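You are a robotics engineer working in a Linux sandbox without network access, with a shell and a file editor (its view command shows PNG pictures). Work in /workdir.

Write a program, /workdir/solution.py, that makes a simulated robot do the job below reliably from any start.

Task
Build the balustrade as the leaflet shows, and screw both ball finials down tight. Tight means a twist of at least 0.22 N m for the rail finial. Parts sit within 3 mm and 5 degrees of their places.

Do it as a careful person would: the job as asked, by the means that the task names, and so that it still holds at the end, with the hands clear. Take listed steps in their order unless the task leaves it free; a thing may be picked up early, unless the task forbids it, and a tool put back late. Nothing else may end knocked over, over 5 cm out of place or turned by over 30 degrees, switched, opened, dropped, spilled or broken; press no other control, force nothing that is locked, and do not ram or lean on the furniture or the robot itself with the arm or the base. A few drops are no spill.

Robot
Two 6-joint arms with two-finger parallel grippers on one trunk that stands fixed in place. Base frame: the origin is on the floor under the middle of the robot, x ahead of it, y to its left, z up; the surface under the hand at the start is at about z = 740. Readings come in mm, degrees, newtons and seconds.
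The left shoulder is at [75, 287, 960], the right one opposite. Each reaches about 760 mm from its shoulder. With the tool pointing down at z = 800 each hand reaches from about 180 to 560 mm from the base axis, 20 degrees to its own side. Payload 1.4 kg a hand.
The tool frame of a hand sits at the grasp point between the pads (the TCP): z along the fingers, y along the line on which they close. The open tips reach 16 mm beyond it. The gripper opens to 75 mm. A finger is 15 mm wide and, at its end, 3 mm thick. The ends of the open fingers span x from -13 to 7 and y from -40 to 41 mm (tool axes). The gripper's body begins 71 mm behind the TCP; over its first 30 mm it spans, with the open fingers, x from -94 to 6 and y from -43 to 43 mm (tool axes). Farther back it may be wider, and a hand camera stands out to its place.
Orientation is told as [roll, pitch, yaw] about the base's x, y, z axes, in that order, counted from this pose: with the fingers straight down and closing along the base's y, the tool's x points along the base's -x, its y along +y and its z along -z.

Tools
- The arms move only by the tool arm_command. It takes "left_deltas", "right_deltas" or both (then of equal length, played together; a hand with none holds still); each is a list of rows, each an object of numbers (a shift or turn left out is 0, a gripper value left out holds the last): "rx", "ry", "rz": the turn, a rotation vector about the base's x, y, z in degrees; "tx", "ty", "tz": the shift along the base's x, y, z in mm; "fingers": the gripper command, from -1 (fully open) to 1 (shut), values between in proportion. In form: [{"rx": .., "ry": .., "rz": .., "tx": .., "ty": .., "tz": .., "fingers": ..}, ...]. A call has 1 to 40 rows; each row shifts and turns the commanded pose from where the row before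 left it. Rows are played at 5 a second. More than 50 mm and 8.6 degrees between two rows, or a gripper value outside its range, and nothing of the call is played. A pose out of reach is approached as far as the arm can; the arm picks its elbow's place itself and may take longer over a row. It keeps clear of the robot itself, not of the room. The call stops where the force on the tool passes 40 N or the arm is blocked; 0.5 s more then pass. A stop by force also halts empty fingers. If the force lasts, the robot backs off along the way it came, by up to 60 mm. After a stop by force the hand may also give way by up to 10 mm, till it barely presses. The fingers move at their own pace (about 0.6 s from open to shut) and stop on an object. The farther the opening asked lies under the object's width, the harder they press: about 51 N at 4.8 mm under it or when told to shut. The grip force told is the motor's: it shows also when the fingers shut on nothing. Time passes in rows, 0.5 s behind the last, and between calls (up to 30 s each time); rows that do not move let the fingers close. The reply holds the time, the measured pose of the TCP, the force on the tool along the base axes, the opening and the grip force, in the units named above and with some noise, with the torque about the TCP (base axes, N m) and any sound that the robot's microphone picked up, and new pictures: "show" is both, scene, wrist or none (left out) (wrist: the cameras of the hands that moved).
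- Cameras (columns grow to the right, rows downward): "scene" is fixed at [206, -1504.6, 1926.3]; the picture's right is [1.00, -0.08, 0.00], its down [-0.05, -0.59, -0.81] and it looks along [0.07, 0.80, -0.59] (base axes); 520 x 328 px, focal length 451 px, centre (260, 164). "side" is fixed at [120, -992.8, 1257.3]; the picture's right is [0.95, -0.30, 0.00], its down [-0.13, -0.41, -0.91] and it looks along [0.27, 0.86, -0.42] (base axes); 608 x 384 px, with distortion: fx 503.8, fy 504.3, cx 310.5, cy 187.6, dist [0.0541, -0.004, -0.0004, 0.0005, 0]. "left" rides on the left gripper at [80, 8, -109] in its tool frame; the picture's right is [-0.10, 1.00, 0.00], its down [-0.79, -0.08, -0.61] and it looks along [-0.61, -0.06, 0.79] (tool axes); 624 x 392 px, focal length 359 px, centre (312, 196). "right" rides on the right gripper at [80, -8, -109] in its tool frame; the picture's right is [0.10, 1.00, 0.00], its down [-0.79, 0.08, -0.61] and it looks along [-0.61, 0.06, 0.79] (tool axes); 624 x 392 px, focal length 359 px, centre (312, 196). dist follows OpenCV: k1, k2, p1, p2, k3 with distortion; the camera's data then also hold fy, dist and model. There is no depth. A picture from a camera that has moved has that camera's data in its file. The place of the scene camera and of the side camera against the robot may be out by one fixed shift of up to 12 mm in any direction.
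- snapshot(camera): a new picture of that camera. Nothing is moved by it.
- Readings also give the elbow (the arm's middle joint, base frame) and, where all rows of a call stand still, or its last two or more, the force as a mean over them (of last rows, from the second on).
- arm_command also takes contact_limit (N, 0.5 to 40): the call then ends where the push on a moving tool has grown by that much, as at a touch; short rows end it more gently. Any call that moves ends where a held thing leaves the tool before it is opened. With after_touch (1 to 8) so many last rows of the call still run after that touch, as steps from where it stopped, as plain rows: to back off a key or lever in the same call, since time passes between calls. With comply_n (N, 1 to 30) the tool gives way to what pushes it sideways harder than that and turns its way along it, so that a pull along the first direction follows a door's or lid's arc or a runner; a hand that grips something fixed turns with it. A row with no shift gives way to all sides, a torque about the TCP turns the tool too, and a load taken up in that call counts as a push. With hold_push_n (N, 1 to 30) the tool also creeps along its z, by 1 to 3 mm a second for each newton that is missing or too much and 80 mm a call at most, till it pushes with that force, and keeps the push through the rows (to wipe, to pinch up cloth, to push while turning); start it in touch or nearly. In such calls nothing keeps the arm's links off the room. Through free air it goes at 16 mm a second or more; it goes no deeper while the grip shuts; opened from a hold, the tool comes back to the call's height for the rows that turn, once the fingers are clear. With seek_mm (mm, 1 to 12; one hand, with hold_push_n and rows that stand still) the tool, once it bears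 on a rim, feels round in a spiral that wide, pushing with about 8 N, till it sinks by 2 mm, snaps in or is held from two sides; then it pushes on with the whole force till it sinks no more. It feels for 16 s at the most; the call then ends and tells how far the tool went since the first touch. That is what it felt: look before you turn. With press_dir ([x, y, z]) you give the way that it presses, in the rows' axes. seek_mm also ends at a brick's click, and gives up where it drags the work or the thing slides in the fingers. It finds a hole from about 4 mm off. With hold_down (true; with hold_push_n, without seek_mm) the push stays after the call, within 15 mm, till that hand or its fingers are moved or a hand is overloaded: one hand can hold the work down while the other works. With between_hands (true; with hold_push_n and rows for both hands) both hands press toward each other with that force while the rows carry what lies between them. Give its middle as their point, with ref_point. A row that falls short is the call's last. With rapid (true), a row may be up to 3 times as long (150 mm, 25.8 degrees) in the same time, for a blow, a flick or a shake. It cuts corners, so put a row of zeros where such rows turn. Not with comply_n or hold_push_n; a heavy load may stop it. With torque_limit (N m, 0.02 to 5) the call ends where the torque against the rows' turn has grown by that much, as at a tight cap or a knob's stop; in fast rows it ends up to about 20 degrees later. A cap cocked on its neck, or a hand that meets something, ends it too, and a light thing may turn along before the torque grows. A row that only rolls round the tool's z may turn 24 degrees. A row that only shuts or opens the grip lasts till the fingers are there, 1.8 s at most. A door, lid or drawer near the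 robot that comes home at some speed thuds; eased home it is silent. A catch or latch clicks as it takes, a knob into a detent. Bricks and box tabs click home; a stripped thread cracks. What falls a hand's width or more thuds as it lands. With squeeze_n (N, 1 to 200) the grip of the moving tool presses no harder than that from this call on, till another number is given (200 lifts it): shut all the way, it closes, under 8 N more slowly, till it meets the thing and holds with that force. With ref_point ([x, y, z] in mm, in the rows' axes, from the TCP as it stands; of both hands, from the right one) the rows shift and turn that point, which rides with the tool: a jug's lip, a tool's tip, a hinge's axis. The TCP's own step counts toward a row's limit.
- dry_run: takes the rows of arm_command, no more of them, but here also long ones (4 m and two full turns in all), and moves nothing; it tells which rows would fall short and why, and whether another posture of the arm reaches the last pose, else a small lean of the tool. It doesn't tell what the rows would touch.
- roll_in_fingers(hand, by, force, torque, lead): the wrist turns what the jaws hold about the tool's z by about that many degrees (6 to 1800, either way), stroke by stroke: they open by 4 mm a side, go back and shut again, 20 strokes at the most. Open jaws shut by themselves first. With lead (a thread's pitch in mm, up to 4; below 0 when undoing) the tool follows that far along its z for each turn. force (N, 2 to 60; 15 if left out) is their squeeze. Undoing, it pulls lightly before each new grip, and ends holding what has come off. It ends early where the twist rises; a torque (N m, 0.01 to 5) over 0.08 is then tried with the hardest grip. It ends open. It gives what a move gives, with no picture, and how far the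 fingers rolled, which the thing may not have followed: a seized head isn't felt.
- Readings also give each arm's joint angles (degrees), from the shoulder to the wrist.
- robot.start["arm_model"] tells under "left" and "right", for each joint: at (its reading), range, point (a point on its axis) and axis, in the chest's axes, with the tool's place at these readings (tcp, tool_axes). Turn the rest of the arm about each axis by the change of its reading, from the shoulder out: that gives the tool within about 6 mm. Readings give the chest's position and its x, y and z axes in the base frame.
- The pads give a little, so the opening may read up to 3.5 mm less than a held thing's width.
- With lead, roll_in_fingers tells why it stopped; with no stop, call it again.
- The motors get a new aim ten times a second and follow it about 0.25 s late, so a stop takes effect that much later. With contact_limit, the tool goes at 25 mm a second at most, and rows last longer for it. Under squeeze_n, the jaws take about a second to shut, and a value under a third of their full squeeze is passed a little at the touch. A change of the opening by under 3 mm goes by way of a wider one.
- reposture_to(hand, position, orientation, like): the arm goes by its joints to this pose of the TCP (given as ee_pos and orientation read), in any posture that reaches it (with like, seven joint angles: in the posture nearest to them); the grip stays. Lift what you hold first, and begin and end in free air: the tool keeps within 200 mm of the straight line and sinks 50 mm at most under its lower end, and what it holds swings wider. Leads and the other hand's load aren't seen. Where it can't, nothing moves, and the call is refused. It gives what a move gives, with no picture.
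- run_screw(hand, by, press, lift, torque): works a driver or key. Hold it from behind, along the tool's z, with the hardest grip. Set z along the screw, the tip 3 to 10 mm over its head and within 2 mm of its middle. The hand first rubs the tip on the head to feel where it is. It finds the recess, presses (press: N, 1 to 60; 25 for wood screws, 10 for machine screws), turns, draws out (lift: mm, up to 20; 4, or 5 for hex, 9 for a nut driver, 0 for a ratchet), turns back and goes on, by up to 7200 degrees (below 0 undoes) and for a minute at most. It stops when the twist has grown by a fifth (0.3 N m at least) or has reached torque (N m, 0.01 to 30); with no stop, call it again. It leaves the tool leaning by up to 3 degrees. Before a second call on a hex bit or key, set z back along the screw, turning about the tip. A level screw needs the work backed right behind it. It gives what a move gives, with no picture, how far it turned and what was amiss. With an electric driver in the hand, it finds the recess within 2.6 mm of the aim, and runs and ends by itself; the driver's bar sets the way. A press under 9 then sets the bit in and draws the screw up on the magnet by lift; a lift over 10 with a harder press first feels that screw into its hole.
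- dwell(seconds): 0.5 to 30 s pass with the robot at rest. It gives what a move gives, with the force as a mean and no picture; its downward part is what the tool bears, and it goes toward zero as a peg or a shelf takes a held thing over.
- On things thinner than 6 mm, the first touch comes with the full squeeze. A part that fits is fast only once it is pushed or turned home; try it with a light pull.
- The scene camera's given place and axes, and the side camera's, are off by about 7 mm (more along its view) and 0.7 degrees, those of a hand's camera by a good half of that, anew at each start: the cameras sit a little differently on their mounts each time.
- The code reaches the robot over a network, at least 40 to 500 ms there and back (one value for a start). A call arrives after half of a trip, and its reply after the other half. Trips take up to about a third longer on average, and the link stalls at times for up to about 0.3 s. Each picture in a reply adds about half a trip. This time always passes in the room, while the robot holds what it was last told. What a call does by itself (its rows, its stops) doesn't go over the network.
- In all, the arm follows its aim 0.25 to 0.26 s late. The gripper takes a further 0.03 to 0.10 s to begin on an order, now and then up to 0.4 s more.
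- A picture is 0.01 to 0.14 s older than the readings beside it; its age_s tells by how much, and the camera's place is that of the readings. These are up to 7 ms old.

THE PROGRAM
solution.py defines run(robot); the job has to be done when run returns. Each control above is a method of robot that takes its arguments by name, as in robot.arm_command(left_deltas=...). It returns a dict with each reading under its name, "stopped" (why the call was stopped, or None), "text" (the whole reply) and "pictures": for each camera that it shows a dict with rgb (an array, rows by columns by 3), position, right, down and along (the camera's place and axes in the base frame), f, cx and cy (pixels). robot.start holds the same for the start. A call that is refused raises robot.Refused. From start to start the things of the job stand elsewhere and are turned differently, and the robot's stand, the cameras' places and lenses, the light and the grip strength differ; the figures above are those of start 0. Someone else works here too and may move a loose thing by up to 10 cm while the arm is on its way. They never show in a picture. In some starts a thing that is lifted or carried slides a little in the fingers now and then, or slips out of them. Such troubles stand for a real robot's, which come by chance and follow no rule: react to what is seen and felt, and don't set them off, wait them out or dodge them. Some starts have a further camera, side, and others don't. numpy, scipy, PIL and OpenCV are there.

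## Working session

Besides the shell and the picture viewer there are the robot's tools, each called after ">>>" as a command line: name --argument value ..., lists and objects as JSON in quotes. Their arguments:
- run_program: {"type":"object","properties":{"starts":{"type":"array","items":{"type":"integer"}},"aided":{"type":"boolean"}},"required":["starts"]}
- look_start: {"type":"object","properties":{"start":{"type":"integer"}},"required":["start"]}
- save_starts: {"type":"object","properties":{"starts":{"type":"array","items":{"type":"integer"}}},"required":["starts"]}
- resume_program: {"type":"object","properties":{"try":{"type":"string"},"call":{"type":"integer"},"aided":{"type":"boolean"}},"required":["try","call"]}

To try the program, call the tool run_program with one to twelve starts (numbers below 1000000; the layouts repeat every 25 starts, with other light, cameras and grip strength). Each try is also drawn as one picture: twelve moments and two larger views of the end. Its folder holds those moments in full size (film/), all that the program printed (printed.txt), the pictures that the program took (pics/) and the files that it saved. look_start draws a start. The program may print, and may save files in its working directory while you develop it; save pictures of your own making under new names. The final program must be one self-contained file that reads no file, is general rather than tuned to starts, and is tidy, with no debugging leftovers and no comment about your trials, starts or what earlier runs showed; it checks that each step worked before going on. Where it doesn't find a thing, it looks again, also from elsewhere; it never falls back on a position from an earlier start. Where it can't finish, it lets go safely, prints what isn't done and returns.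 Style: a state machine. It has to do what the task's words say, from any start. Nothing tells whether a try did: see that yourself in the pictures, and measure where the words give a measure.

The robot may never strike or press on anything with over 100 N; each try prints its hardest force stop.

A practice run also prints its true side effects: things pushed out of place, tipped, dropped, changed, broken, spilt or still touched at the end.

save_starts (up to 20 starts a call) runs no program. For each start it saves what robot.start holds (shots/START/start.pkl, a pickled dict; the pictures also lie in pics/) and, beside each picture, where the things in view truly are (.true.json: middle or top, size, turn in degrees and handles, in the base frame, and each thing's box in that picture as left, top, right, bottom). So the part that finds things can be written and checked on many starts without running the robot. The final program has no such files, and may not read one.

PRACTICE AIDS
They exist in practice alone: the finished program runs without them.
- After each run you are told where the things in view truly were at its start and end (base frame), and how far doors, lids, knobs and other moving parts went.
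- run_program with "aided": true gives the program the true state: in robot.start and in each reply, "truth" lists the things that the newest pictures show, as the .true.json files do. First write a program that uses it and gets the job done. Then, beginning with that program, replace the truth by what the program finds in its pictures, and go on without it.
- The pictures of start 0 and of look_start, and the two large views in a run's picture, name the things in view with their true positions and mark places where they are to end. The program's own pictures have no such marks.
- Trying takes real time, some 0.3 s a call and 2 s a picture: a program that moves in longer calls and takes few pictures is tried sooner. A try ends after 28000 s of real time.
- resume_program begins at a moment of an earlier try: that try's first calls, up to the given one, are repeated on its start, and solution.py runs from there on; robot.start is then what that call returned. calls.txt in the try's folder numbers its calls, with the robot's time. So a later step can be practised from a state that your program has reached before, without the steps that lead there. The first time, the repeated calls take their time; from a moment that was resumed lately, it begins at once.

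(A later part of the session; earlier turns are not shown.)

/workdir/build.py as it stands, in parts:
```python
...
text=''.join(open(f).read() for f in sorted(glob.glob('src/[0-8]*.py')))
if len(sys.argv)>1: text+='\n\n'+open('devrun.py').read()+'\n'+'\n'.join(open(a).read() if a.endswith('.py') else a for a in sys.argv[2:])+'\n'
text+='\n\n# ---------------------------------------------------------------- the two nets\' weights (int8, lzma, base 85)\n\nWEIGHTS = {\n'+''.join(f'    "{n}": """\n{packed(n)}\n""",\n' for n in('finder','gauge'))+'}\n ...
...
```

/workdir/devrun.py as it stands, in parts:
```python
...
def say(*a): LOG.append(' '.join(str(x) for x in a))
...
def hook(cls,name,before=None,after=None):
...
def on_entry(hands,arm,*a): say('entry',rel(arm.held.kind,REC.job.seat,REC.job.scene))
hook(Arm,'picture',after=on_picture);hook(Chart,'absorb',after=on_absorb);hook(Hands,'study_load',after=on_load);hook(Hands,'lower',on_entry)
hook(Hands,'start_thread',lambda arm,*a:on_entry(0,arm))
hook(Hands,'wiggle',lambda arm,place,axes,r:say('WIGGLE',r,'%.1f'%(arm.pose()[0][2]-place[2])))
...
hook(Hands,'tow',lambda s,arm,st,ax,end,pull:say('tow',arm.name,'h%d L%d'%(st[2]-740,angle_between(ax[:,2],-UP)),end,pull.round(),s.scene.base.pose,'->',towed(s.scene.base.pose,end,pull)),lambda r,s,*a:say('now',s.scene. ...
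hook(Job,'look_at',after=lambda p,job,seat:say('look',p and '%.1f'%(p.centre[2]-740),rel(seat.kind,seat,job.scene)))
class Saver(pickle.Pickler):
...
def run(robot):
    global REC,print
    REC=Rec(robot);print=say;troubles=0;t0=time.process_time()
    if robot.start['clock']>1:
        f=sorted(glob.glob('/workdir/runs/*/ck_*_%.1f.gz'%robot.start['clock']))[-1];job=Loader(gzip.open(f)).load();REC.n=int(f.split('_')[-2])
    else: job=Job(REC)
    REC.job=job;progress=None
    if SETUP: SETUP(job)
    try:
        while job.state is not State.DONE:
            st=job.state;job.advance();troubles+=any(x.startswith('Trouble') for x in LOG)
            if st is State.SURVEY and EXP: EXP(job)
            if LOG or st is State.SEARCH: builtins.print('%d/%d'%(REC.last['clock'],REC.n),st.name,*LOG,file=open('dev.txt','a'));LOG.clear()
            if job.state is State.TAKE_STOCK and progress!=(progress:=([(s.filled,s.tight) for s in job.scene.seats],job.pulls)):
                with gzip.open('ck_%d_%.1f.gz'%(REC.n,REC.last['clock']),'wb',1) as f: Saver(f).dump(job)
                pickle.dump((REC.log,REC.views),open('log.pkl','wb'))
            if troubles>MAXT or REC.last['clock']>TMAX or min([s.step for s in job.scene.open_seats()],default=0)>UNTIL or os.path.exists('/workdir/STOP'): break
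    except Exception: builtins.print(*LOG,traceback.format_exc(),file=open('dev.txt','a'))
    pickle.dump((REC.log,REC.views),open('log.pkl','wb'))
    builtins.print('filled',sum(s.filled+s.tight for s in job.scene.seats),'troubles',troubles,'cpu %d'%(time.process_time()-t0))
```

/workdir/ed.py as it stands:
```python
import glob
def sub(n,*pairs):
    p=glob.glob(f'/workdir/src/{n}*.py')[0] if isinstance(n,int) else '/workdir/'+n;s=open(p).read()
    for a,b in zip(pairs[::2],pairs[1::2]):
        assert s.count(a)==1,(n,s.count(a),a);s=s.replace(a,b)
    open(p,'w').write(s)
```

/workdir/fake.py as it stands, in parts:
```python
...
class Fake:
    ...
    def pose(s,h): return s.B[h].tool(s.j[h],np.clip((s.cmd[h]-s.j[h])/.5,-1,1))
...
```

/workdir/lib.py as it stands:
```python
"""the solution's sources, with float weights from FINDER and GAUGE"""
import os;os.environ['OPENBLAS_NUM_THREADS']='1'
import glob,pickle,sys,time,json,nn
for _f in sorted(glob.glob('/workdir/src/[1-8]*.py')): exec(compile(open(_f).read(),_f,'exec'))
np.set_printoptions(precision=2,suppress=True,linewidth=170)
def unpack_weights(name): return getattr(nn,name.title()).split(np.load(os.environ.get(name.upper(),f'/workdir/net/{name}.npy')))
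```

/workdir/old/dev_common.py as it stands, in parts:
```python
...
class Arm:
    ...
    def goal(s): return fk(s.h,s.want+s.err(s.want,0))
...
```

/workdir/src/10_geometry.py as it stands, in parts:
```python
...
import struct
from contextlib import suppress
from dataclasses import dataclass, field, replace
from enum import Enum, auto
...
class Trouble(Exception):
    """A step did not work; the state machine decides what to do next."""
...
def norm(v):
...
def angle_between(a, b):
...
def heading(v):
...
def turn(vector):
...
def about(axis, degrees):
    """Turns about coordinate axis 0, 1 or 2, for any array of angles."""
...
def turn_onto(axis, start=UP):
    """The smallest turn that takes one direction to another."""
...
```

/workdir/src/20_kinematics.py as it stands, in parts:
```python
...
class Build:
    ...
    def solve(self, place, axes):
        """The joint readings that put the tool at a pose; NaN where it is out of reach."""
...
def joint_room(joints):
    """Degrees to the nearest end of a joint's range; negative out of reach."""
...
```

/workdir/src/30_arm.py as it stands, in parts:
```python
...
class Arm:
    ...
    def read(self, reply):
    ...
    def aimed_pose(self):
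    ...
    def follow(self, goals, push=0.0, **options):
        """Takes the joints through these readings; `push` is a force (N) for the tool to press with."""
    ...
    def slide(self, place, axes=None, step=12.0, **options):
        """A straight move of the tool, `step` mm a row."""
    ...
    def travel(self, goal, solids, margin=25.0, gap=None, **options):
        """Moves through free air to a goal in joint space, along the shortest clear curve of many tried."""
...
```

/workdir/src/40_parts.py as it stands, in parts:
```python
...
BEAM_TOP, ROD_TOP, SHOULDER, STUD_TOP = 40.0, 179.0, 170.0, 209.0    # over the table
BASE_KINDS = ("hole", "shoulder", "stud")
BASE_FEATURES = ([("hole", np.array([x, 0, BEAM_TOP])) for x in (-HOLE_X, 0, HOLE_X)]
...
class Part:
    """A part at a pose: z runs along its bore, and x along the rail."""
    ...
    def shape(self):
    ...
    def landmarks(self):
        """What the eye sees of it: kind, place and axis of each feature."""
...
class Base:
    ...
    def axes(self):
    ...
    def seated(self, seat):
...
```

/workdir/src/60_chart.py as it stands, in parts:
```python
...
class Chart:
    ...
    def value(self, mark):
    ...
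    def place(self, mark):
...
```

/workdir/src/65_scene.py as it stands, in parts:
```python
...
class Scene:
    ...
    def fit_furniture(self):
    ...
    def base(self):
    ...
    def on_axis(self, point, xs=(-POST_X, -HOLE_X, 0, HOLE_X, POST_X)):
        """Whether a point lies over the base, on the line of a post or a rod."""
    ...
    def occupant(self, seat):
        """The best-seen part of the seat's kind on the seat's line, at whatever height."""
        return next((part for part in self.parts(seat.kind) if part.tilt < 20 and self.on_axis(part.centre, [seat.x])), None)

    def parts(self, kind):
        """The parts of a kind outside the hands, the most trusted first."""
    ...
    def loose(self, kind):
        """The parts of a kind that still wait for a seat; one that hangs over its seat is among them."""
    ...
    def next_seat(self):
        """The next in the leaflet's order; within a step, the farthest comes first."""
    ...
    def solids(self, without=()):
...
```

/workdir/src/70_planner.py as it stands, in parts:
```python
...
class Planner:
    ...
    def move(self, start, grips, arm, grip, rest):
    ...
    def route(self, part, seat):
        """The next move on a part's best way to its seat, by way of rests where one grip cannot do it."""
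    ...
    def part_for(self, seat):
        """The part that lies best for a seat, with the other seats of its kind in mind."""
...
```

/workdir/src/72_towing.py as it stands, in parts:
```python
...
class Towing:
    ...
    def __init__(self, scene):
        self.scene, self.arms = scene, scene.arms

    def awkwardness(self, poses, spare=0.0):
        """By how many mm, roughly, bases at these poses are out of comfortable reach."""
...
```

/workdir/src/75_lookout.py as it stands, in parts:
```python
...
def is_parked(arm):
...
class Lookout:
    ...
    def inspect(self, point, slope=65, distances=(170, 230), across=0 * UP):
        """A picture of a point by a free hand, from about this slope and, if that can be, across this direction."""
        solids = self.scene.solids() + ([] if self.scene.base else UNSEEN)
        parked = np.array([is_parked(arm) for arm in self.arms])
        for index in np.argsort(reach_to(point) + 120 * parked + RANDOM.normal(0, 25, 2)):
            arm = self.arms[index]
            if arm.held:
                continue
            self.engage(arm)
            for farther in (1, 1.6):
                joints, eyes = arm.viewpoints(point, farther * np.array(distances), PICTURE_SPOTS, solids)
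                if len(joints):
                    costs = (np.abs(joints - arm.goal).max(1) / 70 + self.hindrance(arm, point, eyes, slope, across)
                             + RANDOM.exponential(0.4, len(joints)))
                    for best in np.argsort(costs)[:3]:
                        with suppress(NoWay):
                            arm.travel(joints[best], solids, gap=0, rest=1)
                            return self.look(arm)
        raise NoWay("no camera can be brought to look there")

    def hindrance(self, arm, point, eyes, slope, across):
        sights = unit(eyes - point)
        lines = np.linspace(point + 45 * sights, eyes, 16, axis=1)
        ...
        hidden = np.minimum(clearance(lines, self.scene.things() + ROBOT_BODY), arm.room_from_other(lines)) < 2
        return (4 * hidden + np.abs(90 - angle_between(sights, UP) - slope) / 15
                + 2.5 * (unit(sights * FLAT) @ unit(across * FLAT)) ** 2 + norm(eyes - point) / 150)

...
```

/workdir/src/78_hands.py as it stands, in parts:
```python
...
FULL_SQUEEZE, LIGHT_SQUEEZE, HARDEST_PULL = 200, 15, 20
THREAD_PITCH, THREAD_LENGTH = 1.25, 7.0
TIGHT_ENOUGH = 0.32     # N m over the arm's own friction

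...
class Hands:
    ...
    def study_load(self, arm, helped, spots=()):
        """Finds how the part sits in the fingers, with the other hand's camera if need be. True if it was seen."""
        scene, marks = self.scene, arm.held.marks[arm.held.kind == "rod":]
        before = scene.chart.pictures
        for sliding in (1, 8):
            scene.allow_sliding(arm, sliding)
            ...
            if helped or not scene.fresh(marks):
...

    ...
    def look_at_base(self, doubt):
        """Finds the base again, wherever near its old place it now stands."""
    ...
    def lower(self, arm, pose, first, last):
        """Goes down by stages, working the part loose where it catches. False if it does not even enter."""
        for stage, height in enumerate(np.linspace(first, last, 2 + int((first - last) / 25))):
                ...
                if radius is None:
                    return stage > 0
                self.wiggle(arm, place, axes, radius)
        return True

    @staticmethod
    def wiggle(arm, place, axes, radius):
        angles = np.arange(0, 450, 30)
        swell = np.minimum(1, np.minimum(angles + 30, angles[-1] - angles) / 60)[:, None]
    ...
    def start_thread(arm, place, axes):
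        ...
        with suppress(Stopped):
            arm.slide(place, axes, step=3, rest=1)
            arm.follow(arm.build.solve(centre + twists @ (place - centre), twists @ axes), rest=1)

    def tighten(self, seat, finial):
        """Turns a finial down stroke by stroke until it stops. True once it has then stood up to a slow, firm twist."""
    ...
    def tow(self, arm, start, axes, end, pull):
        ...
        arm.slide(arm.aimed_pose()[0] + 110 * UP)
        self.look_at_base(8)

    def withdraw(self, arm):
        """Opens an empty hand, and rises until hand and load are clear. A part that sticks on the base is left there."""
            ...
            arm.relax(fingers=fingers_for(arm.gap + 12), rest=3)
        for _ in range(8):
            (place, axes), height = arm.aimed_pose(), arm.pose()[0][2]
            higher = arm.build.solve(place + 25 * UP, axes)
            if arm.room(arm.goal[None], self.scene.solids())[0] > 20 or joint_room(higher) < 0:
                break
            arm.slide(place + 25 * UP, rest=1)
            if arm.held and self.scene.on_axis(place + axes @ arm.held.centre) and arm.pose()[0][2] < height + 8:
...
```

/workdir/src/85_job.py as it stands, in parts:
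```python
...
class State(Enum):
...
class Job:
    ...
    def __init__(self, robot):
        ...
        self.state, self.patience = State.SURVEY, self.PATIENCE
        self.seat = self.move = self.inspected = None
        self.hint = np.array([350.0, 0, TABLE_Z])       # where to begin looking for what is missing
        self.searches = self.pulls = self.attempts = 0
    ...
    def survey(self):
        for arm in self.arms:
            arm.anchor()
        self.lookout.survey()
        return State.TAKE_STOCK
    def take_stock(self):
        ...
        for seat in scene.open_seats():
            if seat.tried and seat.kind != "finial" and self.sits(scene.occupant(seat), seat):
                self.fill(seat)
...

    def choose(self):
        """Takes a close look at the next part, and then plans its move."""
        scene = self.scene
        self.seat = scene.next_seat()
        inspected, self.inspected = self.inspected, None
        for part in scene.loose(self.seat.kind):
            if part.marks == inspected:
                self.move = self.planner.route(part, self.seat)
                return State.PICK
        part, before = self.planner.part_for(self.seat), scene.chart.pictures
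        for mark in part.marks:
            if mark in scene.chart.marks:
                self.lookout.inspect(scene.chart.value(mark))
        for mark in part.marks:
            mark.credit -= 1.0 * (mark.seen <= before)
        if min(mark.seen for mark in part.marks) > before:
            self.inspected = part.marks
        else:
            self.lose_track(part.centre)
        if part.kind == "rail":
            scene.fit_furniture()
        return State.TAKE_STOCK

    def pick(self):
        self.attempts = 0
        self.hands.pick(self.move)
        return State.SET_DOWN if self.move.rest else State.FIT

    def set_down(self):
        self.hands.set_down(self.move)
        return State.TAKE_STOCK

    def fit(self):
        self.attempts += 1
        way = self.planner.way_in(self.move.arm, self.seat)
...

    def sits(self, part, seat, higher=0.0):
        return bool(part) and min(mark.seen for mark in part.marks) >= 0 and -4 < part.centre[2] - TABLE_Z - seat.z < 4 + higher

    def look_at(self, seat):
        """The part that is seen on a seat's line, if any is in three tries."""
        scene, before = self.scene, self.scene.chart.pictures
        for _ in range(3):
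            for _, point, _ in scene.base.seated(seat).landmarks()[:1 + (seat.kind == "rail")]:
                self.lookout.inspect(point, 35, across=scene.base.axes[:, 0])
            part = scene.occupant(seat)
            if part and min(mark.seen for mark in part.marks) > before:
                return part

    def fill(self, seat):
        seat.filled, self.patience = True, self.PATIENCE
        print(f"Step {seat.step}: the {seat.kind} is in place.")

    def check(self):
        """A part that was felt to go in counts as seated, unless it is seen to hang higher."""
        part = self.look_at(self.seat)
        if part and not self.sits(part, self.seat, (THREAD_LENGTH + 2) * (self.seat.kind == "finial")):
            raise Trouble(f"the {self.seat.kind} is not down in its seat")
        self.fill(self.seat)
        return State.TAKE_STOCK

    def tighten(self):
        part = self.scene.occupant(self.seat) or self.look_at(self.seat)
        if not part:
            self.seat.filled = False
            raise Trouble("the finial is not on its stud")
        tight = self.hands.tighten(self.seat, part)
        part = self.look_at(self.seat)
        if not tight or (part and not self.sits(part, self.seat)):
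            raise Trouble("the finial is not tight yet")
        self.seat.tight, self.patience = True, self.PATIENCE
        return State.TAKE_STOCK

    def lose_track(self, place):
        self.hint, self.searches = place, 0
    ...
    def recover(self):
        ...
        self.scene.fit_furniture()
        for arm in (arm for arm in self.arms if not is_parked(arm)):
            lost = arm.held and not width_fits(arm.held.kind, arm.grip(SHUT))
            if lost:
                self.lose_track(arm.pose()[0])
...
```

```bash
cd /workdir && python3 - <<'E'
import sys;sys.path.insert(0,'/workdir')
from ed import sub
sub(10,"from contextlib import suppress\n","from collections import deque\nfrom contextlib import suppress\n")
sub(75,"""        self.scene, self.arms = scene, scene.arms
""","""        self.scene, self.arms = scene, scene.arms
        self.recent = deque(maxlen=4)       # the last points looked at, and the direction of the camera from each
""",
"""                            arm.travel(joints[best], solids, gap=0, rest=1)
""","""                            arm.travel(joints[best], solids, gap=0, rest=1)
                            self.recent.append((point, eyes[best] - point))
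""",
"""        return (4 * hidden + np.abs(""","""        repeated = sum(np.exp(-(angle_between(sights, sight) / 20) ** 2)
                       for earlier, sight in self.recent if norm(earlier - point) < 30)
        return (4 * hidden + 2.5 * repeated + np.abs(""")
sub(78,'''with the other hand's camera if need be. True if it was seen."""''','''with the other hand's camera if need be."""''',
"for sliding in (1, 8):","for sliding in (1, 8, 8, 8) if arm.held.kind in LONG_KINDS else (1, 8):",
"False if it does not even enter.","False if it does not get well in.",
"                    return stage > 0\n","                    return arm.pose()[0][2] < pose(first - 6)[0][2]\n",
"""    @staticmethod
    def start_thread(arm, place, axes):
""","""    def start_thread(self, arm, place, axes):
        \"\"\"Sets a finial on its stud, works it in and gives it a first turn.\"\"\"
""",
"""            arm.slide(place, axes, step=3, rest=1)
            arm.follow(arm.build.solve(centre + twists @ (place - centre), twists @ axes), rest=1)
""","""            arm.slide(place, axes, step=3, rest=1)
            self.wiggle(arm, place, axes, 2.5)
            arm.follow(arm.build.solve(centre + twists @ (place - centre), twists @ axes), push=-0.5 * UP, rest=1)
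""",
"""        self.look_at_base(8)
""","""        self.look_at_base(8)
        scene.fit_furniture()
""",
"""        for _ in range(8):
            (place, axes), height = arm.aimed_pose(), arm.pose()[0][2]
            higher = arm.build.solve(place + 25 * UP, axes)
            if arm.room(arm.goal[None], self.scene.solids())[0] > 20 or joint_room(higher) < 0:
                break
""","""        for _ in range(9):
            (place, axes), height = arm.aimed_pose(), arm.pose()[0][2]
            higher = arm.build.solve(place + 25 * UP, axes)
            if joint_room(higher) < 0:
                break
            room, room_higher = arm.room(np.array([arm.goal, higher]), self.scene.solids())
            if room > 20 and (room_higher < 20 or height > TABLE_Z + STUD_TOP):
                break
""")
sub(65,'''at whatever height."""
        return next((part for part in self.parts(seat.kind) if part.tilt < 20 and self.on_axis(part.centre, [seat.x])), None)
''','''at whatever height and either way up."""
        return next((part for part in self.parts(seat.kind)
                     if abs(part.tilt - 90) > 70 and self.on_axis(part.centre, [seat.x])), None)

    def is_in(self, seat, since=-1):
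        """Whether the seat's part has been seen down in it and the right way up, later than in picture `since`."""
        part, unscrewed = self.occupant(seat), seat.kind == "finial" and not seat.filled
        return (bool(part) and min(mark.seen for mark in part.marks) > since and part.tilt < 90
                and -4 < part.centre[2] - TABLE_Z - seat.z < 4 + (THREAD_LENGTH + 2) * unscrewed)
''')
sub(78,"THREAD_PITCH, THREAD_LENGTH = 1.25, 7.0\n","")
sub(40,'BASE_KINDS = (','THREAD_PITCH, THREAD_LENGTH = 1.25, 7.0\nBASE_KINDS = (')
s=open('src/85_job.py').read()
a=s.index('    def choose(self):');b=s.index('    def set_down(self):')
s=s[:a]+'''    def choose(self):
        """Takes a close look at the next part, and then plans its move."""
        self.seat = self.scene.next_seat()
        for part in self.scene.loose(self.seat.kind):
            if set(part.marks) == self.confirmed:
                self.move = self.planner.route(part, self.seat)
                return State.PICK
        self.confirm(self.planner.part_for(self.seat))
        return State.TAKE_STOCK

    def confirm(self, part):
        """Looks whether a part is where it was, and from lower down as well if it has a right way up."""
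        chart, before = self.scene.chart, self.scene.chart.pictures
        for mark, slope in product(part.marks, (65,) if part.shape.reversible or part.kind == "rail" else (35, 65)):
            if mark in chart.marks:
                self.lookout.inspect(chart.value(mark), slope)
        unseen = [mark for mark in part.marks if mark.seen <= before]
        for mark in unseen:
            mark.credit -= 1.0
            self.lose_track(part.centre)
        if part.kind == "rail":
            self.scene.fit_furniture()
        self.confirmed = None if unseen else set(part.marks)

    def pick(self):
        if set(self.move.part.marks) != self.confirmed:
            self.confirm(self.move.part)
        if not self.confirmed:
            return State.TAKE_STOCK
        self.confirmed, self.attempts = None, 0
        self.hands.pick(self.move)
        return State.SET_DOWN if self.move.rest else State.FIT

'''+s[b:]
a=s.index('    def sits(self');b=s.index('    def lose_track(')
s=s[:a]+'''    def look_at(self, seat):
        """Whether new pictures, from up to four sides, show the seat's part in its place."""
        scene, before = self.scene, self.scene.chart.pictures
        for slope in (35, 55, 35, 65):
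            for _, point, _ in scene.base.seated(seat).landmarks()[:1 + (seat.kind == "rail")]:
                self.lookout.inspect(point, slope, across=scene.base.axes[:, 0])
            if scene.is_in(seat, before):
                return True
        return False

    def fill(self, seat):
        seat.filled, self.patience = True, self.PATIENCE
        print(f"Step {seat.step}: the {seat.kind} is in place.")

    def check(self):
        if not self.look_at(self.seat):
            raise Trouble(f"the {self.seat.kind} is not seen to be in its seat")
        self.fill(self.seat)
        return State.TAKE_STOCK

    def tighten(self):
        if not self.scene.occupant(self.seat):
            self.look_at(self.seat)
        finial = self.scene.occupant(self.seat)
        if not finial:
            self.seat.filled = False
            raise Trouble("the finial is not on its stud")
        tight = self.hands.tighten(self.seat, finial)
        if not (self.look_at(self.seat) and tight):
            raise Trouble("the finial is not tight yet")
        self.seat.tight, self.patience = True, self.PATIENCE
        print(f"Step {self.seat.step}: the finial is tight.")
        return State.TAKE_STOCK

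'''+s[b:]
open('src/85_job.py','w').write(s)
sub(85,"self.seat = self.move = self.inspected = None\n","self.seat = self.move = None\n        self.confirmed = None                           # the marks of the part that has just had a close look\n",
"""if seat.tried and seat.kind != "finial" and self.sits(scene.occupant(seat), seat):""","if seat.tried and scene.is_in(seat):",
"        self.inspected = None\n","        self.confirmed = None\n",
"""        for arm in self.arms:
            with suppress(Trouble, self.robot.Refused):
                self.hands.withdraw(arm)""","""        for arm in (arm for arm in self.arms if not is_parked(arm)):
            with suppress(Trouble, self.robot.Refused):
                self.hands.withdraw(arm)""")
sub('devrun.py',"hook(Hands,'start_thread',lambda arm,*a:on_entry(0,arm))","hook(Hands,'start_thread',lambda s,arm,*a:on_entry(0,arm))",
"say('look',p and '%.1f'%(p.centre[2]-740),","say('look',p,(q:=job.scene.occupant(seat)) and '%.1f t%d'%(q.centre[2]-740,q.tilt),")
E
timeout 570 python3 fake.py 8 5 23 2>&1 | cut -c1-900
```

```text
8 seated 3 t 1622 pics 149 cpu 125 base [-159.    1.] P P P P P P P P P P P (rest bead up -0) P L-35 cover:0.6/29 L55 (rest rod lying 6) L50 (rest rod lying 15) L65 (rest cover up 7) L55 cover:2.5/11 L-70 (rest rod lying 1) L-85 (rest rod lying -0) L-80 (rest rod lying -0) L-80 (rest rod lying -0) L65 rod:2.4/-4 L-80 (rest rod lying -0) L-85 (rest rod lying -1) L-80 (rest rod lying -0) L-80 (rest rod lying -0) L-80 (rest rod lying -1) L-80 (rest rod lying -1) L-80 (rest rod lying -1) L-85 (rest rod lying -0) L-80 (rest rod lying -0) L-80 (rest rod lying -0)
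5 seated 16 t 1623 pics 109 cpu 32 base [0. 0.] R55 cover:2.4/13 L50 cover:2.2/57 L70 rod:2.3/-6 R65 rod:2.7/-3 L65 rod:2.1/-5 L65 (rest cup up 5) R25 cup:1.2/59 R50 sleeve:2.7/-4 R55 sleeve:2.7/-5 R140 (rest urn lying 1) L55 (rest urn up -1) R60 urn:2.1/-4 R20 R35 bead:1.1/29 R-25 R50 R45 R55 finial:2.5/3 R50 finial:2.2/2
23 seated 16 t 1662 pics 110 cpu 31 base [0. 0.] L-10 (rest cover up 7) L-35 cover:1.3/29 L55 cover:1.8/12 L50 L50 rod:1.8/-4 L55 rod:2.0/-4 L45 cup:1.9/58 R60 sleeve:2.3/-5 R55 sleeve:2.6/-5 R-135 (rest urn lying -0) R60 (rest urn up 1) R60 urn:2.1/-5 L55 bead:1.6/-4 R20 R35 L50 R-15 L55 finial:1.9/2 R45 finial:1.7/3
```

```bash
cd /workdir && python3 - <<'E'
import sys;sys.path.insert(0,'/workdir')
from ed import sub
sub(10,'''def riding(lever):''','''def axes_along(axis):
    """Axes with this z and a level y."""
    return about(2, heading(axis)) @ about(1, angle_between(axis, UP))


def riding(lever):''')
sub(65,"Part(kind, value(mark), turn_onto(axis), (mark,))","Part(kind, value(mark), axes_along(axis), (mark,))",
"turn_onto(-along), tuple(ends)","axes_along(-along), tuple(ends)",
"length / 2 * axis, turn_onto(axis), (mark,)","length / 2 * axis, axes_along(axis), (mark,)")
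E
DUMP=1 timeout 570 python3 fake.py 8 2>&1 | cut -c1-900
```

```text
8 seated 16 t 2304 pics 158 cpu 74 base [-159.    1.] P P P P P P P P P P P (rest bead up -0) P L-35 cover:0.6/29 L55 (rest rod lying 6) L50 (rest rod lying 15) L65 (rest cover up 7) L55 cover:2.5/11 L-75 L-70 (rest rod lying 1) L65 rod:2.1/-4 R-75 L55 cup:1.9/12 L55 sleeve:2.3/-4 R55 sleeve:3.3/-4 R55 R50 R50 bead:2.0/-4 L40 rail:1.8/-5 R55 !TOUCH FIT -2 collar:2.0/-4 R50 R-45 (rest finial up 2) R60 (rest finial up 1) L50 finial:1.8/3 R50 finial:2.1/1
```

```bash
cd /workdir && python3 build.py dev x2.py ODD=0 MAXT=15 TMAX=3000
```

```text
634704 chars
```

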